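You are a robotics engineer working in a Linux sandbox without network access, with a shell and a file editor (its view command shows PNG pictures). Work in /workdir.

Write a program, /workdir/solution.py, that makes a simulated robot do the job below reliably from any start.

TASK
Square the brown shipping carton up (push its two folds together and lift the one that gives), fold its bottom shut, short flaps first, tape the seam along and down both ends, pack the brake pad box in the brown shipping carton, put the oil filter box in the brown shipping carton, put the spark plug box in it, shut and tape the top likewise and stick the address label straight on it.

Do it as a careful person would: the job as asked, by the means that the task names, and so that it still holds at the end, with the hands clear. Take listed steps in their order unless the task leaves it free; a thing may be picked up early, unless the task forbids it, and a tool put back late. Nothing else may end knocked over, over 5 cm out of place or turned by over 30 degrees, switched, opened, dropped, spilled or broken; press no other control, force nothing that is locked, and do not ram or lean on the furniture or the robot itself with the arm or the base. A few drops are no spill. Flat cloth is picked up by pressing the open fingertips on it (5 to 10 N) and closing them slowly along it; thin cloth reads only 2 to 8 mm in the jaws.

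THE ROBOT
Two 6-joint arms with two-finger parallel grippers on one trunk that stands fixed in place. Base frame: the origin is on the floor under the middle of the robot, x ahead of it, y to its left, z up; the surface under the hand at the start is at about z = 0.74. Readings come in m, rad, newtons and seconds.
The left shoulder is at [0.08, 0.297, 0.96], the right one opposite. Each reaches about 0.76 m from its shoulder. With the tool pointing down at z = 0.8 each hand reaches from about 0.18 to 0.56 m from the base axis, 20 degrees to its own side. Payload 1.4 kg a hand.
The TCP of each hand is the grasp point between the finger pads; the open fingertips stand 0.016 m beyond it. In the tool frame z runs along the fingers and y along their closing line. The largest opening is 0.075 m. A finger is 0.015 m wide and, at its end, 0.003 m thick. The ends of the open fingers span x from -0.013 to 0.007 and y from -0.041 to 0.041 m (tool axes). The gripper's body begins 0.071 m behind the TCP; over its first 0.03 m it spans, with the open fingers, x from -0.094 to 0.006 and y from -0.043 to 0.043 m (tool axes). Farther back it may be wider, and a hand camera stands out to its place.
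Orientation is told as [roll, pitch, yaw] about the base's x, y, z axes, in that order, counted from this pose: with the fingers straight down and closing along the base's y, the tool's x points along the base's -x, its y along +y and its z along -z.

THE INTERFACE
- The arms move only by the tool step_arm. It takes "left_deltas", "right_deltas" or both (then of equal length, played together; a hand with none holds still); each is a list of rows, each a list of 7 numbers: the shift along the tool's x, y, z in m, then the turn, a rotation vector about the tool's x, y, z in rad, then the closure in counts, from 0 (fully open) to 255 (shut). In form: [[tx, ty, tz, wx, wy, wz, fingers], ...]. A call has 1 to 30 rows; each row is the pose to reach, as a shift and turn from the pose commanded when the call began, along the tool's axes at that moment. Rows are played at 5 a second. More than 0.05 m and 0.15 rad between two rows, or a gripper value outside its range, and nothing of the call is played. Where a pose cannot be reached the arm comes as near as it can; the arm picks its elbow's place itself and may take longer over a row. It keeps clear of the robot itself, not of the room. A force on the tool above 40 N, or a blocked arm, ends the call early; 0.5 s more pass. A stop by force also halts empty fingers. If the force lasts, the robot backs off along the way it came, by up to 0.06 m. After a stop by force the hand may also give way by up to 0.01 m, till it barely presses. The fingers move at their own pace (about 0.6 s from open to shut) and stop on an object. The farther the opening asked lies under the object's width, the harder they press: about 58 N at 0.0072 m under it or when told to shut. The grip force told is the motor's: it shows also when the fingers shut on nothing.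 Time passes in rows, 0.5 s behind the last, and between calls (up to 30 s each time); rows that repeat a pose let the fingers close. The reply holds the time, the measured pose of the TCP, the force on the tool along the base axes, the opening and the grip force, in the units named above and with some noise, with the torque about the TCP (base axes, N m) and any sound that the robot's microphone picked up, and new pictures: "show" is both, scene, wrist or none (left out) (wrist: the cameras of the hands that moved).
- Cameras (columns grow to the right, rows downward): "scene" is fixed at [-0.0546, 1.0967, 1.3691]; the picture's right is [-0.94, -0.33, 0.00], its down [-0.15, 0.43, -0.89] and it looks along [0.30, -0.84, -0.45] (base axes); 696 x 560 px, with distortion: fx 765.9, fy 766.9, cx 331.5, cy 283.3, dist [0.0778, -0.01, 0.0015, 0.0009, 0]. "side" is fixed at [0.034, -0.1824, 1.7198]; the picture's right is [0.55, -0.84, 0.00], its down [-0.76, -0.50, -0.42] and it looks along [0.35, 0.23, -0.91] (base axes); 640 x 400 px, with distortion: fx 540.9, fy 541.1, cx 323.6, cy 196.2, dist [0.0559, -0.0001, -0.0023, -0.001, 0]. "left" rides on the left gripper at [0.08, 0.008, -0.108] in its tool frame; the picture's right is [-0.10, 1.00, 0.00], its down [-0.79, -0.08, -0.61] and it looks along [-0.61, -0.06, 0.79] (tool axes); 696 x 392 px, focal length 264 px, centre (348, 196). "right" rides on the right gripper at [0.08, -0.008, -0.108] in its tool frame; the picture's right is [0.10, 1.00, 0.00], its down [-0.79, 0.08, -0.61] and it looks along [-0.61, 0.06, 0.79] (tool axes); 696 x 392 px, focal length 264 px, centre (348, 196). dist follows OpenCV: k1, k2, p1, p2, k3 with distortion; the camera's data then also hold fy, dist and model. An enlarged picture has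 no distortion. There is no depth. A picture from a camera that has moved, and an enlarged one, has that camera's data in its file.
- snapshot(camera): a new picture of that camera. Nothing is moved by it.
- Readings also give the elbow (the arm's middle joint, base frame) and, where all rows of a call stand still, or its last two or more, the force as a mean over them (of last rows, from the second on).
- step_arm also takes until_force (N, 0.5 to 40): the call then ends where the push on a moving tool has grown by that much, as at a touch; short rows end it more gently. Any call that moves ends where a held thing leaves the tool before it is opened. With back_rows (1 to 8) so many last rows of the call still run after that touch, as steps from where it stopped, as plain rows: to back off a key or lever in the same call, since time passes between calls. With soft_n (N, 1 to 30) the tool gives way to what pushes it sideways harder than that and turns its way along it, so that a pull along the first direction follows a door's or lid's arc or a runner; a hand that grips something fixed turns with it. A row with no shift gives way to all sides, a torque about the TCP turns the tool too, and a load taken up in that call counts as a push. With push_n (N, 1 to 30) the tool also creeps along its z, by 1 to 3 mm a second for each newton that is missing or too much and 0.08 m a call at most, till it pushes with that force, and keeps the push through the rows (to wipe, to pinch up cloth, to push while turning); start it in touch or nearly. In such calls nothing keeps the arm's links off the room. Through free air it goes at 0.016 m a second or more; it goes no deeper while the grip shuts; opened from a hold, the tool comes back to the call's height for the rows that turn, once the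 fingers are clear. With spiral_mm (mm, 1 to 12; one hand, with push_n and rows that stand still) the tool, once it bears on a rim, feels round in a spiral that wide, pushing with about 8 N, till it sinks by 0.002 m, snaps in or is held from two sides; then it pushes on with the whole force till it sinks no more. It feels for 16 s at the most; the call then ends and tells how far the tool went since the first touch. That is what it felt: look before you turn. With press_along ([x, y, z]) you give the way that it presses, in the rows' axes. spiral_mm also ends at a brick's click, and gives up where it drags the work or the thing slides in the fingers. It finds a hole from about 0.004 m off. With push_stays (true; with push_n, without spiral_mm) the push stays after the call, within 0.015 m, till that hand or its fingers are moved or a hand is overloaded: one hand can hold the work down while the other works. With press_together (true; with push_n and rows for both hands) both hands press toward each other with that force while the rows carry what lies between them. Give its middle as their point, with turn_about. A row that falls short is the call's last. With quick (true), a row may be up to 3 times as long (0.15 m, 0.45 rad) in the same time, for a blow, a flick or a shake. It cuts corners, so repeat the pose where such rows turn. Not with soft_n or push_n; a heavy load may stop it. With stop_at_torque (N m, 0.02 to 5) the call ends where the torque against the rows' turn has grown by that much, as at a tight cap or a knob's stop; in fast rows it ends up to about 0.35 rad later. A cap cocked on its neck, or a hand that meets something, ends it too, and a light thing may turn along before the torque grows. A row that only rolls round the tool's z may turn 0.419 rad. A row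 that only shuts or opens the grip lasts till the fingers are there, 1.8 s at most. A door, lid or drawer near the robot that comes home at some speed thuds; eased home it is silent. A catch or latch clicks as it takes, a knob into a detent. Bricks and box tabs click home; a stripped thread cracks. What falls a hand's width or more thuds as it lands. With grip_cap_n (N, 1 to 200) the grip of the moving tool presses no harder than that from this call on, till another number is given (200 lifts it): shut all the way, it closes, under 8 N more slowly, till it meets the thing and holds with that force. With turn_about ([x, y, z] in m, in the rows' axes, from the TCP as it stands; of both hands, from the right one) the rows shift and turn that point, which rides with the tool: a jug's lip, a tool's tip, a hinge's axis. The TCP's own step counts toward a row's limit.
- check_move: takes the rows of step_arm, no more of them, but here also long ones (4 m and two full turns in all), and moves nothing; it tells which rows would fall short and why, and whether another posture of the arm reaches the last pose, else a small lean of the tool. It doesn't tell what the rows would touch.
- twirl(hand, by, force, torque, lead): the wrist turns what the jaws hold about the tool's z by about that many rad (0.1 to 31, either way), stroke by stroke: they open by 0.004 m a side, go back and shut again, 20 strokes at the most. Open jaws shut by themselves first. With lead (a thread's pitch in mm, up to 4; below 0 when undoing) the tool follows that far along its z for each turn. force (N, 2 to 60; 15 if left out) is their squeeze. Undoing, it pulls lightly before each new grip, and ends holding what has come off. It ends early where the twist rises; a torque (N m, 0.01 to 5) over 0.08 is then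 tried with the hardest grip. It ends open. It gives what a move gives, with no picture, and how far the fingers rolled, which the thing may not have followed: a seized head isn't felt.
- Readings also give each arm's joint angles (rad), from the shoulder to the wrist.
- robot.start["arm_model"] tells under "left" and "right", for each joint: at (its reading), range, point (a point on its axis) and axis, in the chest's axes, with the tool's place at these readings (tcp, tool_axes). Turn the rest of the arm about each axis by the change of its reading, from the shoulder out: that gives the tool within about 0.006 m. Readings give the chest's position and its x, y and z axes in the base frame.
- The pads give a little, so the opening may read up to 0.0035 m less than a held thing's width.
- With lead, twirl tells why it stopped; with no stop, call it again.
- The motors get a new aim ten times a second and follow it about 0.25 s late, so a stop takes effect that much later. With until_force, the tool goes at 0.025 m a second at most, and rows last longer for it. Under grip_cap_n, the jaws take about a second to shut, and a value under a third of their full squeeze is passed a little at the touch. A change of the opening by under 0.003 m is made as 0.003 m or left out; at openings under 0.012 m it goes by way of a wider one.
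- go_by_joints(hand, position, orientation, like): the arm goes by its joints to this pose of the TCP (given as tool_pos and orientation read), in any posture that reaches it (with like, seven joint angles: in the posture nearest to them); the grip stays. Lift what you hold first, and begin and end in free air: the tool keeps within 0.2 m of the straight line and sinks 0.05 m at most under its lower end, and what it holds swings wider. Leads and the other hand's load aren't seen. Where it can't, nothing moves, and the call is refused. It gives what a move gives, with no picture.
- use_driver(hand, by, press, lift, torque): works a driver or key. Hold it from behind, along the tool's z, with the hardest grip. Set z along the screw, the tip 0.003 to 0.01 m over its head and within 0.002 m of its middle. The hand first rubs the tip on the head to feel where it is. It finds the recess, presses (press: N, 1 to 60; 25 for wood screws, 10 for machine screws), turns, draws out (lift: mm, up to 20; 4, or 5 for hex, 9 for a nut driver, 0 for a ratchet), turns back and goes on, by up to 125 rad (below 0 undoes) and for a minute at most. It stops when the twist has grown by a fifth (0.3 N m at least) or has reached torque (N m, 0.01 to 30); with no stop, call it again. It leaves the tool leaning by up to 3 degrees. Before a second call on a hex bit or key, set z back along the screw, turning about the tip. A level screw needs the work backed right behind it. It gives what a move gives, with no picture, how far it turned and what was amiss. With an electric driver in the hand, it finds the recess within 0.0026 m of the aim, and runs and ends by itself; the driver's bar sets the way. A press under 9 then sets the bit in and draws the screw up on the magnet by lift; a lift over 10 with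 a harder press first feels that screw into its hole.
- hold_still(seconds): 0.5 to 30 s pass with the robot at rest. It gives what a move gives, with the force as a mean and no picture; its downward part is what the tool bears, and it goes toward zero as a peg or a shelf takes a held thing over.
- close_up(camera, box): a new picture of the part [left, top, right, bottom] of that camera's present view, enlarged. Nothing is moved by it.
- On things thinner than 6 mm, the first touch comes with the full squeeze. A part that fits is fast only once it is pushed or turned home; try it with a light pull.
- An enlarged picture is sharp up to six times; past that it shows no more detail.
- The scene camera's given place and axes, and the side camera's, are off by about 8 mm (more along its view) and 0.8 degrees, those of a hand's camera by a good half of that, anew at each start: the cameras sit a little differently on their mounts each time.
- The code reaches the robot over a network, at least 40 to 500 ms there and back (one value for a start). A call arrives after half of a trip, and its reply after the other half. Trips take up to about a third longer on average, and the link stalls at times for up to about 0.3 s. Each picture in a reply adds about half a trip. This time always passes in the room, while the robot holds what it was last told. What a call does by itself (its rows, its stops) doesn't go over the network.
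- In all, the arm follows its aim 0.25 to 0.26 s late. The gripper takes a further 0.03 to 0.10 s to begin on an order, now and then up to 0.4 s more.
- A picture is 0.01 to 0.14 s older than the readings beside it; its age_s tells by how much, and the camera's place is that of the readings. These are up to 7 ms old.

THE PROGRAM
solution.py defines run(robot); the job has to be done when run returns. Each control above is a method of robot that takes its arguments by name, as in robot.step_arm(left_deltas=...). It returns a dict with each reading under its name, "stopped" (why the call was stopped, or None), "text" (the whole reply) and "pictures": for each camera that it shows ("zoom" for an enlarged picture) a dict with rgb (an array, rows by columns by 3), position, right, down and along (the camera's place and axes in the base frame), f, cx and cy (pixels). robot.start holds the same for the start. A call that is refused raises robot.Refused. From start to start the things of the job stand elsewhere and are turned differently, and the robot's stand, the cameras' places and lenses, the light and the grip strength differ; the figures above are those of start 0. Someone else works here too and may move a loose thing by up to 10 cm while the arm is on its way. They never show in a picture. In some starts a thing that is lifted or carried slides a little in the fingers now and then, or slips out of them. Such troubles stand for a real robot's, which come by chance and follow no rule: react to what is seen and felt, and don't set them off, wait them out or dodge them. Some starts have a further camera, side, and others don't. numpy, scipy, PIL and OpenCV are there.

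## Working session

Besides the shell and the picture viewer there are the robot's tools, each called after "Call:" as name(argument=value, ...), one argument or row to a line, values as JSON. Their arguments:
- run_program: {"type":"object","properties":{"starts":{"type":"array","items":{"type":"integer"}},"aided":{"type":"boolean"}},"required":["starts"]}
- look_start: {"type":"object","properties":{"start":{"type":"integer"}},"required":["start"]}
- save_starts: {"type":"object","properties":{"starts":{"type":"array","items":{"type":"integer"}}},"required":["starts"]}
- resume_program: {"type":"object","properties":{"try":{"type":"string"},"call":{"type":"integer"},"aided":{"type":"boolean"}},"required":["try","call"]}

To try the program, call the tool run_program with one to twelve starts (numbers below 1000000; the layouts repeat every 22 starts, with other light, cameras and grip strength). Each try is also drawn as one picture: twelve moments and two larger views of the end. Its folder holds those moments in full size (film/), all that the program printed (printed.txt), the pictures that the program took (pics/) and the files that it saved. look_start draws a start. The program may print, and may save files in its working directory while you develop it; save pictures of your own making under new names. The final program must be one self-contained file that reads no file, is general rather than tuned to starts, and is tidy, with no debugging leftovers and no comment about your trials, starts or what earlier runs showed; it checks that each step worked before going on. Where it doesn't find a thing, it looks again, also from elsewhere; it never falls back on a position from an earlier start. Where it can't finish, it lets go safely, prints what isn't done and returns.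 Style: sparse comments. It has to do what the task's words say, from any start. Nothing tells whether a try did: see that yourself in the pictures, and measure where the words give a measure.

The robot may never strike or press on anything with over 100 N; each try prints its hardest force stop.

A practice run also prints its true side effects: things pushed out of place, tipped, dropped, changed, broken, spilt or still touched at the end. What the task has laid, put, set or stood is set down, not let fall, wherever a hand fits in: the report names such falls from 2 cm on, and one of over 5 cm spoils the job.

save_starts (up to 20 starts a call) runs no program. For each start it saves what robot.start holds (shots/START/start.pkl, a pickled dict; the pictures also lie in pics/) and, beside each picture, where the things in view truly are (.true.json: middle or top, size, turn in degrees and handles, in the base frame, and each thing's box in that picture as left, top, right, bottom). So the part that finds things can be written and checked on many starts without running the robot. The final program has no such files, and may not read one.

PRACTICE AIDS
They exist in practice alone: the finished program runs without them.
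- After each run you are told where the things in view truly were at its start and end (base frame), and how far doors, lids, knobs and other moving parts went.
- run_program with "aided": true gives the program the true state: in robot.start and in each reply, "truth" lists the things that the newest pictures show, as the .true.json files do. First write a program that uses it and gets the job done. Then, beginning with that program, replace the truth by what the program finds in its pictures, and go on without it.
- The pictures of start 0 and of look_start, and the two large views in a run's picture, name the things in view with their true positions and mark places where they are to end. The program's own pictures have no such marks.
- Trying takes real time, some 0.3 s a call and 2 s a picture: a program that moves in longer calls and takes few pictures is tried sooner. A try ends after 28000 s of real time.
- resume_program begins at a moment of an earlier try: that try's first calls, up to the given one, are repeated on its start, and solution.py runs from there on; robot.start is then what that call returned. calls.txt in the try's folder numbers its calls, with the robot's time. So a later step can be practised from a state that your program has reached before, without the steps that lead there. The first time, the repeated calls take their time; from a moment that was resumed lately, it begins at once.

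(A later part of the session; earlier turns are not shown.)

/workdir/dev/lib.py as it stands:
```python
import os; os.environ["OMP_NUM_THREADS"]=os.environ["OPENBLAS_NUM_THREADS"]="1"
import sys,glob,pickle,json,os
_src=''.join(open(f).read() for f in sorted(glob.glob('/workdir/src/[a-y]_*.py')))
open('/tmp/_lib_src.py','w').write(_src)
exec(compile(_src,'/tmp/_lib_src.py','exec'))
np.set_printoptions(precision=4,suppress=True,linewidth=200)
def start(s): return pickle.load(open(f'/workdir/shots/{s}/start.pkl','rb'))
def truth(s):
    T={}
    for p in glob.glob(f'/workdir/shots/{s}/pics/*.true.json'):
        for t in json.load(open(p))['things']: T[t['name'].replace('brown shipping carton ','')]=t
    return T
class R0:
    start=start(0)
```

```bash
cd /workdir; sed -n 322,345p runs/067_start36/out.txt | cut -c1-400; cd dev; python3 lg.py ../runs/067_start36 700 722 right gun | cut -c1-260
```

```text
#661 0.121 -0.047 read=[  8 118 -34] true=[  8 126 -32]: th=88 ft=90 bt=90 lt=90 rt=90 c=[423 -98 792] yaw=38 turn=-90 tilt=-0 FL=[ 2  0 14] FR=[-7  3  6]
#662 0.143 -0.045 read=[ -3 141 -48] true=[ -4 149 -49]: th=88 ft=90 bt=90 lt=90 rt=90 c=[423 -98 792] yaw=38 turn=-90 tilt=-0 FL=[ 0  0 14] FR=[ 0 -6 -4]
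gun in hand 64 0.60 [-0.003 -0.001 -0.     0.003 -0.001  0.015] roller err [ 4. -4.  2.]
see 65 #678 gun 0.65 -1 2 1 0s
see 66 #681 carton 0.77 0 0 0 0 0 0 0 0 0 0 0 0 0 1s
MARK 33_move 681 t 925.0
see 67 #687 carton 0.72 0 -1 0 0 0 0 0 0 0 0 0 0 0 1s
redder [16.0 -- 22.0 20.0 -6.0 -5.0 -2.0]
see 68 #691 carton 0.79 0 0 0 0 0 0 0 0 0 0 0 0 0 1s
redder [16.0 8.0 22.0 20.0 19.0 18.0 15.0]
see 69 #694 carton 0.79 0 0 0 0 0 0 0 0 0 0 0 0 0 1s
MARK 34_tape 694 t 942.3
shift gun 1.0
see 70 #700 gun 0.60 -1 2 1 0s
  STOP 714 stopped in row 1 (right hand): the force on the tool passed its limit at 95 N (the reading
trying to move the tape gun: stopped in row 1 (right hand): the force on the tool passed its limit at 95 N (the readings are from after the stop); the commanded pose is now the measured one
see 71 #721 carton 0.79 0 -1 0 0 0 0 0 0 0 0 0 0 0 1s
see 71 #721 gun 0.66 0 1 0 0s
shift gun 1.0
see 72 #725 gun 0.62 0 1 0 0s
see 73 #741 gun 0.66 0 1 0 0s
see 74 #744 carton 0.79 0 0 0 0 0 0 0 0 0 0 0 0 0 1s
MARK 35_move 744 t 994.4
{'left': ((34, 15), np.float64(0.6352793185054693)), 'right': ((34, 25), np.float64(0.9146967584126442))} 0.105
700 snap t=None n=0 | red tape  [0.417, -0.557, 0.769] y33.0 t0 [[0.349, -0.623, 0.769]] 
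701 step t=952.0 n=3 | r tip=[ 0.38  -0.597  0.784] e=[-1  2 -5] F=[1 1 1] w=0.0598 g=0.0 | red tape  [0.417, -0.557, 0.769] y33.0 t0 [[0.349, -0.623, 0.769]] 
702 step t=953.0 n=2 | r tip=[ 0.382 -0.599  0.788] e=[ 1  0 -1] F=[-1  3 -2] w=0.0598 g=0.0 | red tape  [0.417, -0.557, 0.769] y33.0 t0 [[0.349, -0.623, 0.769]] 
703 step t=954.5 n=5 | r tip=[ 0.38  -0.597  0.758] e=[-1  2 -1] F=[1 1 1] w=0.0598 g=0.1 | red tape  [0.417, -0.557, 0.769] y33.0 t0 [[0.349, -0.623, 0.769]] 
704 step t=955.3 n=1 | r tip=[ 0.38  -0.597  0.75 ] e=[-1  2 -1] F=[1 1 3] w=0.0598 g=0.1 | red tape  [0.417, -0.557, 0.769] y33.0 t0 [[0.349, -0.623, 0.769]] 
705 step t=957.0 n=5 | r tip=[ 0.381 -0.598  0.75 ] e=[ 0  1 -1] F=[1 0 2] w=0.0218 g=53.0 | red tape  [0.416, -0.556, 0.769] y33.0 t0 [[0.348, -0.622, 0.769]] 
706 step t=958.6 n=5 | r tip=[ 0.388 -0.601  0.787] e=[ 7 -1  6] F=[ 1  0 -1] w=0.0214 g=53.3 | red tape  [0.419, -0.56, 0.77] y36.0 t1 [[0.353, -0.629, 0.772]] 
707 step t=960.9 n=9 | r tip=[ 0.359 -0.544  0.785] e=[8 2 4] F=[ 3 -5  0] w=0.0214 g=53.2 | red tape  [0.409, -0.532, 0.769] y-2.0 t0 [[0.315, -0.546, 0.769]] 
708 step t=961.9 n=2 | r tip=[ 0.365 -0.549  0.784] e=[12 -3 12] F=[-2  0  8] w=0.0214 g=53.1 | red tape  [0.415, -0.538, 0.769] y-3.0 t0 [[0.321, -0.55, 0.769]] 
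709 step t=962.8 n=2 | r tip=[ 0.363 -0.552  0.783] e=[11 -5 11] F=[-4  3 11] w=0.0214 g=53.2 | red tape  [0.415, -0.538, 0.769] y-3.0 t0 [[0.321, -0.55, 0.769]] 
710 step t=963.8 n=2 | r tip=[ 0.361 -0.552  0.782] e=[ 9 -5 10] F=[-5  4 15] w=0.0214 g=52.8 | red tape  [0.415, -0.538, 0.769] y-3.0 t0 [[0.321, -0.55, 0.769]] 
711 step t=964.7 n=2 | r tip=[ 0.362 -0.55   0.781] e=[10 -4  9] F=[-6  5 18] w=0.0214 g=53.0 | red tape  [0.415, -0.538, 0.769] y-3.0 t0 [[0.321, -0.55, 0.769]] 
712 step t=966.1 n=4 | r tip=[ 0.376 -0.561  0.78 ] e=[ 23 -14  26] F=[-8  4 24] w=0.0214 g=53.0 | red tape  [0.429, -0.548, 0.769] y-3.0 t0 [[0.335, -0.56, 0.769]] 
713 step t=967.2 n=3 | r tip=[ 0.374 -0.56   0.776] e=[ 22 -14  24] F=[-6  4 28] w=0.0214 g=53.0 | red tape  [0.429, -0.548, 0.769] y-3.0 t0 [[0.335, -0.56, 0.769]] 
714 step t=968.1 n=5 | r tip=[ 0.35  -0.546  0.742] e=[-1  0 -9] F=[-2  1  3] w=0.0512 g=0.2 | red tape  [0.429, -0.548, 0.769] y-3.0 t0 [[0.335, -0.561, 0.769]] stopped in row 1 (right hand): the force on the tool passed 
715 go_b t=968.9 n=0 | r tip=[ 0.35  -0.547  0.743] e=[ 0 -1  1] F=[ 0 -1  1] w=0.0512 g=0.1 | red tape  [0.429, -0.548, 0.769] y-3.0 t0 [[0.335, -0.561, 0.769]] 
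716 step t=971.6 n=11 | r tip=[ 0.351 -0.547  0.802] e=[1 0 0] F=[ 0  1 -3] w=0.0603 g=0.0 | red tape  [0.429, -0.548, 0.769] y-3.0 t0 [[0.335, -0.561, 0.769]] 
717 go_b t=972.4 n=0 | r tip=[ 0.35  -0.546  0.802] e=[ 0  1 -1] F=[ 1  2 -3] w=0.0603 g=0.0 | red tape  [0.429, -0.548, 0.769] y-3.0 t0 [[0.335, -0.561, 0.769]] 
718 step t=974.6 n=8 | r tip=[ 0.35  -0.546  0.802] e=[ 0  1 -1] F=[-1  0 -3] w=0.0603 g=0.1 | red tape  [0.429, -0.548, 0.769] y-3.0 t0 [[0.335, -0.561, 0.769]] 
719 snap t=None n=0 | red tape  [0.429, -0.548, 0.769] y-3.0 t0 [[0.335, -0.561, 0.769]] 
720 snap t=None n=0 | red tape  [0.429, -0.548, 0.769] y-3.0 t0 [[0.335, -0.561, 0.769]] 
721 snap t=None n=0 | red tape  [0.429, -0.548, 0.769] y-3.0 t0 [[0.335, -0.561, 0.769]] 
722 step t=977.5 n=3 | r tip=[ 0.375 -0.563  0.811] e=[ 0 -1 -1] F=[-3  4  2] w=0.0603 g=0.1 | red tape  [0.429, -0.548, 0.769] y-3.0 t0 [[0.335, -0.561, 0.769]] 
```

```bash
cd /workdir; cat src/j_tape.py
```

```text
# ---------------------------------------------------------------- taping

class Taper(Worker):
    GRASP = pose((0.035, 0, 0.024), down(math.pi, rad(-10)))
    HOLD = tip_at(vec(0, 0.07, LID), down(rad(-90), rad(38)))
    ANCHORS = [tip_at(vec(0.05, along, LID), leaning(down(rad(spin)), heading(rad(way)), rad(lean)))
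               for along in (0.02, 0.06) for lean in (62, 70) for way in (30, 50) for spin in (-90, -135, -45)]
    # The roller's way: along the seam, over the lid, the handle's lean in degrees, and the push ahead and down.
    NEAR_END = [(-0.119, -0.047, 0, 0, 0), (-0.119, -0.047, 0, 5.5, 0), (-0.119, -0.02, 0, 5, -1), (-0.119, -0.002, 2, 3, -1),
                (-0.117, 0.016, 5, 1.5, -0.5), (-0.1, 0.015, 10, 1, 0)]
    NEAR_HALF = [(-0.097, 0.012, 12, 1, 5), (-0.07, 0.012, 15, 1, 6), (-0.04, 0.012, 15, 1, 8), (-0.01, 0.012, 15, 1, 9)]
    FAR_HALF = [(0.02, 0.012, 22, 1, 7), (0.048, 0.012, 30, 1, 7), (0.074, 0.012, 38, 1, 7), (0.089, 0.012, 42, 1, 6)]
    FAR_EDGE = [(0.105, 0.012, 42, 1, 1), (0.124, 0.008, 42, 0.5, 0), (0.128, 0, 42, 0.5, 0), (0.132, -0.008, 42, 0.5, 0)]
    FAR_END = [(0.121, -0.008, 42, -3, 0.5), (0.121, -0.028, 42, -5, 1), (0.121, -0.047, 42, -5, 1)]
    CUT = [(0.143, -0.045, 42, 0, 0), (0.16, -0.02, 35, 0.5, 0), (0.19, 0.02, 25, 1, 0), (0.21, 0.04, 20, 1, 0)]
    home = None

    @staticmethod
    def gun_at(L, along, height, tilt, across=0.0):
        """The gun upright over the seam, with its roller here and its handle leaning ahead by the tilt."""
        R = axes(vec(-1, 0, 0), x=vec(0, -math.sin(rad(tilt)), -math.cos(rad(tilt))))
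        return L @ pose(vec(across, along, LID + height), R) @ pose(-ROLLER)

    def seize(self, H):
        body, eyes = self.body, self.eyes
        self.approach("gun", right=shifted(eyes.pose("gun") @ H, 0.06 * UP), grip={"right": 0.06})
        T = eyes.pose("gun") @ H
        self.straddle("right", "gun", shifted(T, 0.008 * UP))
        body.move(right=T, speed=0.04)
        if not 0.012 < body.grip("right", SHUT) < 0.03:
            body.grip("right", 0.06)
            raise Failed("the jaws missed the tape gun's handle")
        self.home = eyes.pose("gun") if self.home is None else self.home
        eyes.take("gun")
        self.taken = H
        self.hold(H)
        body.move(right=shifted(T, 0.03 * UP), speed=0.05, hold=1)

    def hold(self, H):
        arm, self.H = self.body.right, H
        arm.load, arm.carried = "gun", np.c_[apply(inv(H), GUN_BALLS[:, :3]), GUN_BALLS[:, 3]]
        arm.weight, arm.weight_at, arm.push_at = GUN_WEIGHT, apply(inv(H), (0.12, 0.015, 0.029)), apply(inv(H), ROLLER)

    def lay(self, G):
        """Lays the gun down, by a low way if it is low already; if it has pivoted in the jaws, the table levels it."""
        body, arm, T = self.body, self.body.right, G @ self.taken
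        low = [blend(arm.aim, shifted(T, 0.03 * UP), t) for t in np.linspace(0, 1, 9)]
        if arm.aim[2, 3] < T[2, 3] + 0.04 and body.merit("right", low, ("table",), alone=False) > 0.2:
            body.move(right=low[-1], speed=0.08, spin=0.4)
        else:
            with contextlib.suppress(Failed):
                self.hold(self.eyes.gun_in_hand(self.H))
            droop = TABLE - (apply(T, arm.carried[:, :3])[:, 2] - arm.carried[:, 3]).min()
            body.go(right=eased("right", shifted(T, (0.045 + max(0, droop)) * UP)), settle=False)
        body.move(right=shifted(T, 0.02 * UP), speed=0.05, hold=1)
        body.settle("right")
        body.move(right=shifted(T, 0.002 * UP), speed=0.03, hold=1)
        body.right.let_go()
        self.eyes.put("gun", G)
        body.move(right=T, hold=1, rows=2)
        body.grip("right", 0.06)
        body.move(right=eased("right", shifted(T, 0.07 * UP)))
        self.eyes.look("gun")

    def shift_gun(self, goal):
        """Moves the gun over the table; if it is in the hand already, it only goes back to where it lay."""
        G = self.eyes.pose("gun")
        if self.body.right.load:
            return self.lay(G)
        options = [pose((0.03, 0, 0.024), down(0, rad(p))) for p in (30, 15, 45, 0)]
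        H, merit = self.body.best("right", options, lambda H: [shifted(F @ H, z * UP) for F in (G, goal) for z in (0, 0.07)], ignore=("gun", "table"))
        print('shift gun', merit)  # dev
        self.seize(H)
        self.lay(goal)

    def hold_flaps(self, L):
        body, T = self.body, L @ self.HOLD
        self.approach("carton", left=shifted(T, 0.09 * UP), grip={"left": OPEN})
        body.move(left=shifted(T, 0.055 * UP), speed=0.08, hold=1)
        body.settle("left")
        body.move(left=shifted(T, 0.035 * UP), speed=0.05)
        body.move(left=T, push={"left": -10 * UP}, speed=0.04, hold=1)
        body.move(push={"left": -12 * UP}, grip={"left": 0.034}, rows=3, hold=2)
        if body.left.miss(UP) > 0.008 or body.left.miss(L[:3, 0]) > 0.013:
            raise Failed("the long flaps are not held down")
        self.carton.fold(90, *HINGE)
        self.eyes.loosen()
        self.eyes.note()
        self.check('held')

    def roller(self, L):
        return apply(inv(L) @ self.body.right.pose @ inv(self.H), ROLLER)

    def roll(self, L, way, held=True):
        """Leads the roller along the way; a left hand that holds the carton bears against its push."""
        body, ahead = self.body, L[:3, 1]
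        for along, height, tilt, forward, downward in way:
            push = {"right": forward * ahead - downward * UP}
            if held:
                push["left"] = -12 * UP - 0.6 * forward * ahead
            body.move(right=self.gun_at(L, along, height, tilt, self.across) @ self.H, push=push, speed=0.04, hold=1, rows=2)
            self.across -= 0.7 * self.roller(L)[0]
            self.gun_report(f'{along} {height}')

    def best_anchor(self, L, ignore=()):
        """Where the left fingertips can press the carton on the table, clear of the gun's way down the far end."""
        body = self.body
        way = [solve("right", self.gun_at(L, *row[:3]) @ self.H)[0] for row in (self.FAR_EDGE[1], self.FAR_END[-1], self.CUT[-1])]
        Q = np.array([solve("left", L @ A)[0] for A in self.ANCHORS])
        clear = (np.min([body.room("left", ("",), 0, q)(Q)[:, 0] for q in way], 0) - 0.025) / 0.03
        k, merit = body.best("left", np.argsort(-clear, kind="stable")[:14], lambda k: [shifted(L @ self.ANCHORS[k], 0.03 * UP)],
                             lambda k: clear[k], ignore=ignore, width=0)
        return self.ANCHORS[k], merit

    def merits(self, L, ignore):
        body, arm = self.body, self.body.right
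        way = [self.gun_at(L, *row[:3]) @ self.GRASP for row in ((-0.15, -0.047, 0), self.NEAR_HALF[0], self.FAR_END[-1], self.CUT[-1])]
        empty = not arm.load
        if empty:
            self.hold(self.GRASP)
        merits = body.merit("right", way, ignore, 0.022), self.best_anchor(L, ignore)[1], body.merit("left", [L @ self.HOLD], ignore)
        if empty:
            arm.let_go()
        return merits

    def anchor(self, L):
        body = self.body
        A, merit = self.best_anchor(L)
        print('anchor', merit, A[:3, 2])  # dev
        body.go(left=shifted(L @ A, 0.03 * UP), grip={"left": SHUT})
        body.move(left=shifted(L @ A, 0.004 * UP), speed=0.05)
        body.move(push={"left": -12 * UP}, rows=4, hold=1)

    def start_strip(self, L):
        """Rolls up the near end, harder each time until the tape is heard to unwind."""
        body = self.body
        for share in (1, 1.35, 1.7):
            body.move(right=[self.gun_at(L, -0.14, height, 0) @ self.H for height in (0.02, -0.047)[share == 1:]])
            body.settle("right")
            body.heard.clear()
            self.roll(L, np.array(self.NEAR_END) * (1, 1, 1, share, 1))
            if "rip" in body.heard:
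                return
        raise Failed("the tape does not stick")

    def tape(self):
        body, eyes = self.body, self.eyes
        self.seize(self.GRASP)
        self.hold_flaps(self.carton.level())
        body.go(right=self.gun_at(self.carton.level(), -0.16, -0.04, 0) @ self.H)
        self.hold(eyes.gun_in_hand(self.H))
        if not near(self.H, self.GRASP, 0.015, 0.17):
            raise Failed("the tape gun has slid in the jaws")
        eyes.find("carton")
        L, self.across = self.carton.level(), 0.0
        self.start_strip(L)
        self.roll(L, self.NEAR_HALF)
        body.move(left=shifted(body.left.aim, 0.012 * UP), push={"left": STILL}, speed=0.02)
        body.move(left=eased("left", shifted(body.left.aim, 0.04 * UP + 0.07 * L[:3, 1] + 0.03 * L[:3, 0])))
        body.go(left=pose((0.4, 0.45, 1.0), down(0, 0.6)))
        self.roll(L, self.FAR_HALF, held=False)
        self.anchor(L)
        body.heard.clear()
        for k, row in enumerate(self.FAR_EDGE):
            if k < 2 or self.roller(L)[2] > LID + 0.003:
                self.roll(L, [row])
        self.roll(L, self.FAR_END)
        for row in self.CUT:
            self.roll(L, [row])
            if "snap" in body.heard:
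                break
        body.move(left=eased("left", shifted(body.left.aim, 0.03 * UP + 0.02 * L[:3, 1])), push=SLACK, speed=0.06)
        body.rest("left")

    def inspect(self):
        """Looks whether tape, which is redder than card, runs along the seam and down both ends."""
        body, L = self.body, self.carton.level()
        goals = {}
        for side in SIDES:
            end = SIGN[side] * L[:3, 1]
            target = apply(L, (0, SIGN[side] * LENGTH / 2, LID - 0.02))
            options = [target + reach * (rz(rad(way)) @ end * math.cos(rad(rise)) + UP * math.sin(rad(rise)))
                       for way in (0, 30, -30, 55, -55) for reach in (0.22, 0.28) for rise in (35, 50, 20)]
            T, merit = choose([T for point in options for T in self.eyes.lookouts(side, point, target)], lambda T: [body.merit(side, [T], width=OPEN)], 0.8)
            goals[side] = T if merit > 0.1 else REST[side]
        way = [(sign * (LENGTH / 2 + BOARD), LID - 0.02) for sign in (-1, 1)] + [(along, LID) for along in np.linspace(-0.09, 0.09, 5)]
        points = [[(across, *spot) for across in (-0.008, 0, 0.008, -0.05, -0.042, 0.042, 0.05)] for spot in way]
        redder = np.ma.masked_all(len(way))
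        for poses in (goals, REST):
            body.go(**poses, grip=dict.fromkeys(SIDES, OPEN), settle=False)
            self.eyes.look()
            red = self.eyes.colours(apply(self.carton.level(), points))[..., 0]
            redder = np.ma.vstack([redder, np.ma.median(red[..., :3], -1) - np.ma.median(red[..., 3:], -1)]).max(0)
            print('redder', (100 * redder).round())  # dev
            if redder.filled(0).min() > 0.04:
                return
        if redder.filled(1).min() < 0.04:
            raise Failed("the tape does not run all the way")
```

```bash
cd /workdir; cat src/c_motion.py
```

```text
# ---------------------------------------------------------------- moving the soft arms

GAIN = vec(80, 80, 80, 10, 10, 10)
BAND = np.radians([0.2, 1.15, 0.9, 0.7, 0.6, 0.55])
LEVER = vec(0.4, 0.4, 0.35, 0.25, 0.18, 0.1)
FLEX = 0.06
OPEN, SHUT = 0.075, 0.0


class Failed(Exception):
    pass


class Moved(Failed):
    pass


class Arm:
    """One arm's readings and aim; commands lead the aim by the joints' friction and by their give under load."""

    def __init__(self, side):
        self.side = side
        self.lead, self.trim, self.strain, self.flaws = np.zeros(6), np.zeros(6), np.zeros(6), USUAL_FLAWS
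        self.push, self.opening, self.known = np.zeros(3), OPEN, False
        self.let_go()

    def let_go(self):
        self.load, self.carried, self.weight, self.weight_at, self.push_at = None, np.zeros((0, 4)), 0.0, TIP, TIP

    def read(self, reply):
        side = self.side
        R = Rotation.from_euler("xyz", reply[side + "_orientation"]).as_matrix() @ DOWN_POSE
        self.told, self.joints = pose(reply[side + "_tool_pos"], R), np.delete(reply[side + "_joint angles"], 2)
        self.force, self.width = vec(*reply[side + "_wrist_force"]), reply[side + "_grip_width"]
        self.locate()

    def locate(self):
        self.pose = true_tool(self.side, self.joints - FLEX * self.strain, self.flaws)
        self.q = solve(self.side, self.pose)[0]

    def rest_at(self, command):
        self.command, self.aim, self.aim_q = command, self.pose, self.q
        self.lead, self.trim, self.push = np.zeros(6), np.zeros(6), np.zeros(3)

    def command_for(self, T, push):
        q = solve(self.side, T)[0]
        self.lead = np.clip(self.lead + (q - self.aim_q) / 0.004, -1, 1)
        self.aim, self.aim_q = T, q
        R, lift = T[:3, :3], self.weight * UP
        wrench = np.r_[push + lift, np.cross(R @ self.push_at, push) + np.cross(R @ self.weight_at, lift)]
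        self.strain = jacobian(self.side, q).T @ wrench / GAIN
        base, offsets = flawed(self.side, q, self.flaws)
        q = solve(self.side, inv(base) @ T)[0] - offsets + self.lead * BAND + self.trim + (1 + FLEX) * self.strain
        return tool(self.side, np.clip(q, np.maximum(LOW, (-9, -9, 0.35, -9, -9, -9)) + 0.02, HIGH - 0.02))

    def miss(self, along=None):
        if along is not None:
            return abs((self.tip - apply(self.aim, TIP)) @ along)
        distance, angle = gap(self.aim, self.pose)
        return max(distance, angle / 8)

    def correct(self, tolerance):
        error, offset = self.aim_q - self.q, self.lead * BAND + self.trim
        way = np.sign(error)
        driven = (offset + error) * way > 0.3 * BAND
        wanted = np.where(driven, offset + error + 0.05 * way * BAND, 0.7 * way * BAND)
        offset = np.where(np.abs(error) * LEVER > tolerance, wanted, offset)
        self.lead = np.clip(offset / BAND, -1, 1)
        self.trim = np.clip(offset - self.lead * BAND, -0.06, 0.06)

    def busy(self):
        return self.push.any() or self.load

    def balls(self, width=None):
        return np.vstack([hand_balls(max(self.width, self.opening) if width is None else width), self.carried])

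    @property
    def tip(self):
        return apply(self.pose, TIP)


class Body:
    def __init__(self, robot):
        self.robot = robot
        self.arm = {side: Arm(side) for side in SIDES}
        self.left, self.right = self.arm["left"], self.arm["right"]
        self.boxes, self.heard = dict(FIXED), []
        for arm in self.arm.values():
            arm.read(robot.start)
            arm.rest_at(arm.told)

    def call(self, name, **args):
        try:
            reply = getattr(self.robot, name)(**args)
        except self.robot.Refused as refusal:
            raise Failed(refusal) from None
        self.heard += [sound for line in re.findall(r"heard: (.*)", reply["text"]) for sound in line.split(", ")]
        if "left_tool_pos" in reply:
            for arm in self.arm.values():
                arm.read(reply)
        return reply

    def home(self, side):
        """Makes the arm's commanded pose known by sending it, by its joints, to where it is; returns that pose."""
        arm = self.arm[side]
        T = arm.told
        angles = Rotation.from_matrix(T[:3, :3] @ DOWN_POSE).as_euler("xyz")
        try:
            self.call("go_by_joints", hand=side, position=T[:3, 3].tolist(), orientation=angles.tolist(),
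                      like=np.insert(arm.joints, 2, 0).tolist())
            arm.known = True
        except Failed:
            arm.known = False
        return T

    def room(self, side, ignore=(), width=None, other=None, alone=False, extra=()):
        """A function that gives the arm's distance to each obstacle for rows of joint angles."""
        boxes = [box for name, box in self.boxes.items() if not name.startswith(tuple(ignore))] + list(extra)
        mate = self.arm[OTHER[side]]
        others, other_radii = arm_balls(mate.side, mate.aim_q if other is None else other, mate.balls(), whole=True)
        carried = self.arm[side].balls(width)

        def distances(Q):
            points, radii = arm_balls(side, Q, carried)
            out = [(box_distance(points, box) - radii).min(1) for box in boxes]
            return np.stack(out if alone else out + [ball_distance(points, radii, others, other_radii)], 1)
        return distances

    def merit(self, side, poses, ignore=(), width=None, alone=True, extra=()):
        """How well poses suit the arm: 1 with ample room and reach, below 0 where they are impossible."""
        solved = [solve(side, T) for T in poses]
        slack = min(s for _, s in solved) / 0.35
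        if slack < 0:
            return slack - 1
        return min(1.0, slack, self.room(side, ignore, width, alone=alone, extra=extra)(np.array([q for q, _ in solved])).min() / 0.025)

    def best(self, side, options, poses_of, also=lambda option: 1, **room):
        """The earliest of the options whose poses suit the arm about best."""
        merits = [min(self.merit(side, poses_of(option), **room), also(option)) - 0.002 * k for k, option in enumerate(options)]
        k = int(np.argmax(merits))
        return options[k], merits[k]

    def play(self, rows, hold, pushes=None, **args):
        """Plays aims row by row; returns False if a touch that was asked for ended them."""
        commands = {}
        for side, aims in rows.items():
            arm = self.arm[side]
            start, arm.push = arm.push, (pushes or {}).get(side, arm.push)
            commands[side] = [arm.command] + [arm.command_for(T, start + (arm.push - start) * (k + 1) / len(aims))
                                              for k, T in enumerate(aims)]
        fine = {side: [] for side in rows}
        for k in range(len(next(iter(rows.values())))):
            gaps = np.array([gap(c[k], c[k + 1]) for c in commands.values()])
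            n = max(1, math.ceil((gaps / (0.049, 0.147)).max()))
            for side, c in commands.items():
                fine[side] += [blend(c[k], c[k + 1], (i + 1) / n) for i in range(n)]
        fine = {side: c + c[-1:] * hold for side, c in fine.items()}
        excuses = 4
        while any(fine.values()):
            done = min(30, *map(len, fine.values()))
            for side, c in fine.items():
                arm = self.arm[side]
                closure = round(255 * (1 - arm.opening / OPEN))
                args[side + "_deltas"] = [[*D[:3, 3].tolist(), *rotvec(D[:3, :3]).tolist(), closure] for D in inv(arm.command) @ c[:done]]
                arm.command = c[done - 1]
            reply = self.call("step_arm", **args)
            why = reply["stopped"] or next((line for line in reply["text"].splitlines() if "out of reach" in line), None)
            if why is None:
                fine = {side: c[done:] for side, c in fine.items()}
                continue
            for side in SIDES if reply["stopped"] else fine:
                fine.setdefault(side, [self.arm[side].command] * max(map(len, fine.values())))
                self.arm[side].command = self.arm[side].told if reply["stopped"] else self.home(side)
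            # Open fingers that come off a surface count as having lost it; then, as after a short row, the other rows still apply.
            harmless = not reply["stopped"] or ("left the tool" in why and not any(self.arm[side].load for side in SIDES if side + " hand" in why))
            excuses -= 1
            if not harmless or excuses < 0:
                for side in rows:
                    self.arm[side].rest_at(self.arm[side].command)
                if "until_force" in args and "as much as was asked" in why:
                    return False
                raise Failed(why)
            row = int(re.search(r"row (\d+)", why)[1]) - bool(reply["stopped"])
            fine = {side: [blend(self.arm[side].command, T, t) for T in c[row:row + 1] for t in (0.25, 0.5, 0.75)] + c[row:] for side, c in fine.items()}
        return True

    def move(self, left=None, right=None, speed=0.12, spin=0.6, hold=0, grip=None, push=None, rows=1, **args):
        """Straight moves through poses, for one hand or for both in step."""
        paths = {side: p if isinstance(p, list) else [p] for side, p in zip(SIDES, (left, right)) if p is not None}
        for side in [*(grip or {}), *(push or {})]:
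            paths.setdefault(side, [self.arm[side].aim])
            self.arm[side].opening = (grip or {}).get(side, self.arm[side].opening)
        aims = {side: [self.arm[side].aim] for side in paths}
        for k in range(max(len(p) for p in paths.values())):
            legs = {side: (aims[side][-1], p[min(k, len(p) - 1)]) for side, p in paths.items()}
            n = max(rows, math.ceil(5 * (np.array([gap(*leg) for leg in legs.values()]) / (speed, spin)).max() - 1e-6))
            for side, leg in legs.items():
                aims[side] += [blend(*leg, (i + 1) / n) for i in range(n)]
        return self.play({side: a[1:] for side, a in aims.items()}, hold, push, **args)

    def touch(self, side, way, force=7):
        """Moves by at most the way until the hand meets something; tells whether it did."""
        return not self.move(**{side: shifted(self.arm[side].aim, way)}, speed=0.025, hold=1, until_force=force)

    def grip(self, side, opening, force=200):
        self.move(grip={side: opening}, hold=4, grip_cap_n=force)
        return self.arm[side].width

    def settle(self, *sides, tolerance=0.003, along=None, tries=3):
        """Works off what the joints' friction has left between the aim and the hand."""
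        for _ in range(tries):
            off = [self.arm[side] for side in sides if self.arm[side].miss(along) > tolerance]
            if not off:
                return
            for arm in off:
                arm.correct(tolerance / 3)
            self.move(**{arm.side: arm.aim for arm in off}, hold=1)

    def go(self, left=None, right=None, grip=None, ignore=(), settle=True):
        """Takes one hand or both through free air to their poses; fingers shut before the way and open after it."""
        goals = {side: solve(side, T)[0] for side, T in zip(SIDES, (left, right)) if T is not None}
        shutting, opening = ({side: width for side, width in (grip or {}).items() if sign * (width - self.arm[side].opening) > 0} for sign in (-1, 1))
        for side in goals:
            if not self.arm[side].known:
                self.arm[side].rest_at(self.home(side))
        if shutting:
            self.move(grip=shutting, hold=2)
        for part in self.plan(goals, ignore):
            self.follow(part, ignore)
        if opening:
            self.move(grip=opening, hold=2)
        if settle:
            self.settle(*goals)

    def withdraw(self, side):
        """Eases the hand off whatever it is near, step by step along the way that gains the most room."""
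        arm = self.arm[side]
        arm.rest_at(self.home(side))
        room, path = self.room(side), [arm.aim]
        for _ in range(5):
            options = [shifted(path[-1], 0.012 * unit(way)) for way in (*itertools.product((0, -1, 1), (0, -1, 1), (0, 1)), -arm.aim[:3, 2])]
            Q, slack = map(np.array, zip(*(solve(side, T) for T in options)))
            rise = [T[2, 3] for T in options]
            path.append(options[np.argmax(np.minimum(room(Q), 0.03).sum(1) + 0.3 * np.array(rise) + 0.1 * np.minimum(slack, 0.1))])
        self.move(**{side: path}, speed=0.04)

    def rest(self, *sides):
        self.go(**{side: REST[side] for side in sides or SIDES}, settle=False)

    def plan(self, goals, ignore):
        """Paths to play one after the other; an arm that is in the way draws back first."""
        parts = self.paths(goals, ignore)
        for side in () if parts else sorted((s for s in SIDES if not self.arm[s].push.any()), key=goals.__contains__):
            for part in self.paths({side: solve(side, REST[side])[0]}, ignore):
                yield part
            parts = self.paths(goals, ignore)
            if parts:
                break
        if not parts:
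            raise Failed("no free path for the arms")
        yield from parts

    def paths(self, goals, ignore):
        for order in itertools.permutations(goals):
            paths, other = {}, None
            for side in order:
                paths[side] = free_path(side, self.arm[side].aim_q, goals[side], self.room(side, ignore, other=other))
                other = goals[side]
            if all(paths.values()):
                if len(paths) == 2:
                    balls = [arm_balls(s, self.sample(paths[s], np.linspace(0, 1, 30)), self.arm[s].balls(), whole=True) for s in SIDES]
                    apart = ball_distance(*balls[0], *balls[1])
                    if apart.min() > min(0.04, apart[0], apart[-1]) - 0.003:
                        return [paths]
                return [{side: paths[side]} for side in order]
        return []

    @staticmethod
    def sample(path, shares):
        time = np.cumsum([0] + [duration(a, b) + 1e-6 for a, b in zip(path, path[1:])])
        return np.stack([np.interp(shares * time[-1], time, column) for column in np.array(path).T], 1)

    def follow(self, paths, ignore):
        """Plays joint paths, the slower the nearer they pass by something."""
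        shares, rows = np.linspace(0, 1, 41), np.zeros(40)
        for side, path in paths.items():
            Q = self.sample(path, shares)
            pace = np.clip(ndimage.minimum_filter1d(self.room(side, ignore, alone=True)(Q).min(1), 5)[1:] / 0.06, 0.3, 1)
            steps = np.array([gap(A, B) for A, B in itertools.pairwise(links(side, Q)[-1])])
            rows = np.maximum(rows, (steps / (0.044, 0.13)).max(1) / pace + 1e-6)
            self.arm[side].trim = np.zeros(6)
        at = np.interp(np.linspace(0, rows.sum(), math.ceil(rows.sum()) + 1)[1:], np.r_[0, rows.cumsum()], shares)
        return self.play({side: list(links(side, self.sample(path, at))[-1]) for side, path in paths.items()},
                         1, {side: np.zeros(3) for side in paths})
```

```bash
cd /workdir; cat src/h_move.py; grep -n "grip(" src/*.py | grep -v "^src/h_move\|^src/j_tape"
```

```text
# ---------------------------------------------------------------- moving the carton

STILL = np.zeros(3)
SLACK = dict.fromkeys(SIDES, STILL)
FISTS = dict.fromkeys(SIDES, SHUT)


def leaning(R, toward, angle):
    """The orientation with the hand leant over toward a level direction."""
    return rot(angle * np.cross(UP, toward)) @ R


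class Worker:
    def __init__(self, body, eyes):
        self.body, self.eyes = body, eyes

    @property
    def carton(self):
        return self.eyes.carton

    def approach(self, name, left=None, right=None, grip=None):
        """Takes the hands to where their work on a thing begins, and makes sure that it is still there."""
        body, before = self.body, self.eyes.pose(name)
        body.go(left, right, grip)
        aims = [arm.aim for arm in body.arm.values()]
        self.eyes.look(name)
        if not near(before, self.eyes.pose(name), 0.008, 0.1):
            raise Moved(f"the {name} has moved")
        if any(aim is not arm.aim for aim, arm in zip(aims, body.arm.values())):
            body.go(left, right)

    def straddle(self, side, name, T):
        """Lowers the open fingers round a thing."""
        body, arm = self.body, self.body.arm[side]
        body.move(**{side: shifted(T, 0.03 * UP)}, speed=0.07, hold=1)
        body.settle(side, tolerance=0.002, along=T[:3, 1])
        body.move(**{side: T}, speed=0.04, hold=1)
        if arm.pose[2, 3] > T[2, 3] + 0.011:
            body.move(**{side: shifted(T, 0.06 * UP)})
            raise Moved(f"the {name} is not between the fingers")
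        body.settle(side)


class Mover(Worker):
    PINCHES = [(lean, pitch) for lean in (34, 40) for pitch in (45, 55, 35, 62, 25, 68, 15)]

    @staticmethod
    def pinching(side, lean, pitch, half):
        R = ry(-rad(pitch)) @ rx(-SIGN[side] * rad(lean)) @ DOWN_POSE
        return tip_at(vec(0, SIGN[side] * (half + BOARD + 0.003), 0), R)

    def best_pinch(self, side, frames, ignore=(), half=LENGTH / 2):
        return self.body.best(side, self.PINCHES, lambda o: [F @ self.pinching(side, *o, half + 0.01) for F in frames],
                              ignore=("carton", *ignore), width=0)

    def carry(self, L, legs, half=LENGTH / 2, force=6.5):
        """Pinches the carton between both hands along the y of a frame and leads that along the legs; tells whether it held."""
        body = self.body
        chosen = {side: self.best_pinch(side, [L, *itertools.chain(*legs)], half=half) for side in SIDES}
        print(chosen, half)  # dev
        if min(merit for _, merit in chosen.values()) < 0:
            raise Failed("the hands cannot reach the carton's sides")
        extra = 0.0

        def hands(frames, off=0.0):
            return {side: [F @ self.pinching(side, *chosen[side][0], half + off + extra) for F in frames] for side in SIDES}

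        def squeeze(F):
            return {side: -SIGN[side] * force * F[:3, 1] for side in SIDES}

        def give(F):
            return sum(SIGN[side] * (arm.tip - apply(arm.aim, TIP)) @ F[:3, 1] for side, arm in body.arm.items()) / 2

        def beside(F, *offsets):
            def worth(side, off):
                return min(0.6, body.merit(side, hands([F], off)[side], ("carton",), 0)) + 15 * off
            return {side: hands([F], max(offsets, key=functools.partial(worth, side)))[side][0] for side in SIDES}
        self.approach("carton", **beside(L, 0.025, 0.019, 0.013), grip=FISTS)
        body.move(**hands([L], -0.002), speed=0.04)
        body.move(**hands([L]), push=squeeze(L), rows=3, hold=1)
        self.check('pinched')
        extra, F = give(L), L
        body.move(**hands([L]))
        for leg in legs:
            if give(F) < -0.011:
                break
            F = leg[-1]
            body.move(**hands(leg), push=squeeze(F), speed=0.05 if leg is legs[-1] else 0.08, spin=0.5, hold=1)
            self.check(f'carried {give(F):.3f}')
        held = give(F) > -0.011
        body.move(**hands([F], 0.002), push=SLACK, rows=3)
        body.move(**beside(F, 0.03, 0.024, 0.018), speed=0.08)
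        self.check('released')
        return held

    def turn(self, spot):
        """Turns the carton's near side up; what the wrists cannot turn of that is done by tipping it on its far edge."""
        L = self.carton.level()
        depth, height = L[2, 3] - TABLE, HEIGHTS[(self.carton.turns() + 1) % 4] + 0.001
        goal = spot @ pose(height * UP, ry(math.pi / 2))
        pinch = pose(self.carton.balance() - (0.015, 0, 0))

        def legs(most):
            def frame(angle, lift):
                edge = blend(L @ pose((height, 0, -depth)), spot @ pose((-depth, 0, 0)), min(1.0, angle / most))
                return edge @ pose(ry(angle) @ vec(-height, 0, depth) + lift * UP, ry(min(angle, most))) @ pose(ry(max(0, angle - most)) @ pinch[:3, 3])
            air = [frame(a, 0.014) for a in np.linspace(0, most, 9)]
            return [air[:3], air[3:6], air[6:], [frame(a, -0.002) for a in np.linspace(most, math.pi / 2, 4)]]

        def merit(most):
            return min(self.best_pinch(side, [L @ pinch, *itertools.chain(*legs(most))])[1] for side in SIDES)
        least = math.atan2(height, depth) + rad(12)
        most = max(np.arange(math.pi / 2, least, -0.08), key=lambda most: min(0.4, merit(most)) + 0.5 * most)
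        print('turn by', deg(most), merit(most))  # dev
        if merit(most) < 0.15 and math.dist(L[:2, 3], spot[:2, 3]) > 0.04:
            self.place(spot)
        elif self.carry(L @ pinch, legs(most)):
            self.carton.T = goal @ inv(L) @ self.carton.T
            self.eyes.note()

    def place(self, spot, by_sides=False):
        """Carries the carton by its ends or its sides to the spot, or as far toward it as the hands reach."""
        L = self.carton.level()

        def way(goal, turn, lift):
            pinch = pose(self.carton.balance() + 0.012 * UP, rz(turn))
            air = [shifted(blend(L, goal, t) @ pinch, lift * UP) for t in np.linspace(0, 1, 5)]
            return {"frames": [L @ pinch, *air, shifted(goal @ pinch, -0.002 * UP)], "half": WIDTH / 2 if turn else LENGTH / 2}
        goals = [blend(L, pose((*spot[:2, 3], L[2, 3]), spot[:3, :3]), share) for share in (1, 0.7, 0.5, 0.3)]
        turns = (0, -math.pi / 2)[:1 + self.carton.turns() % 2]
        option, _ = choose(itertools.product(goals, turns[::-1] if by_sides else turns, (0.014, 0.03)),
                           lambda option: (self.best_pinch(side, **way(*option))[1] for side in SIDES), 0.25)
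        frames, half = way(*option).values()
        if self.carry(frames[0], [frames[1:4], frames[4:6], frames[6:]], half):
            self.carton.T = option[0] @ inv(L) @ self.carton.T
            self.eyes.note()

    def slide_flat(self, target):
        """Presses the carton flat and drags it under both hands' fingertips until its floor frame is the target."""
        body, B = self.body, self.carton.floor()
        arc = [WIDTH * B[:3, :3] @ vec(0, 1 - math.cos(a), math.sin(a)) for a in np.arange(self.carton.angle, 0.1, -0.15)]
        tips, pulls = {}, {}
        for side, spot in (("left", vec(0, 0.06, 0.011)), ("right", vec(0, -0.17, 0.011))):
            ends = apply(B, spot), apply(target, spot)
            options = [down(yaw, pitch) for pitch in (0.2, 0.5, 0) for yaw in (0, 0.4, -0.4)]
            R, _ = body.best(side, options, lambda R: [tip_at(p + 0.03 * UP, R) for p in ends], ignore=("carton",), width=0)
            tips[side], pulls[side] = tip_at(ends[0], R), ends[1] - ends[0]
        self.approach("carton", *(shifted(tips[side], sum(arc[:1]) + 0.025 * UP) for side in SIDES), grip=FISTS)
        if arc:
            body.move(*([shifted(tips[side], rise) for rise in arc] for side in SIDES), speed=0.05)
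        for side in SIDES[::-1]:
            body.touch(side, -0.04 * UP)
        rest = {side: body.arm[side].aim for side in SIDES}
        body.move(push={side: -3 * UP + 2.5 * unit(pulls[side]) for side in SIDES})
        body.move(*(shifted(rest[side], pulls[side]) for side in SIDES), speed=0.08, hold=1)
        body.settle(*SIDES, tolerance=0.005, along=unit(sum(pulls.values())), tries=2)
        body.move(*(shifted(body.arm[side].aim, 0.05 * UP) for side in SIDES), push=SLACK)
        self.carton.T = target @ inv(B) @ self.carton.T
        self.eyes.note()
src/c_motion.py:207:    def grip(self, side, opening, force=200):
src/k_pack.py:55:        if np.abs(body.grip(side, SHUT, 12) - size[1:]).min() > 0.008:
src/k_pack.py:56:            body.grip(side, opening)
src/k_pack.py:70:        body.grip(side, GOODS[name][1] + 0.01)
src/l_label.py:93:                body.grip("right", 0.012)
```

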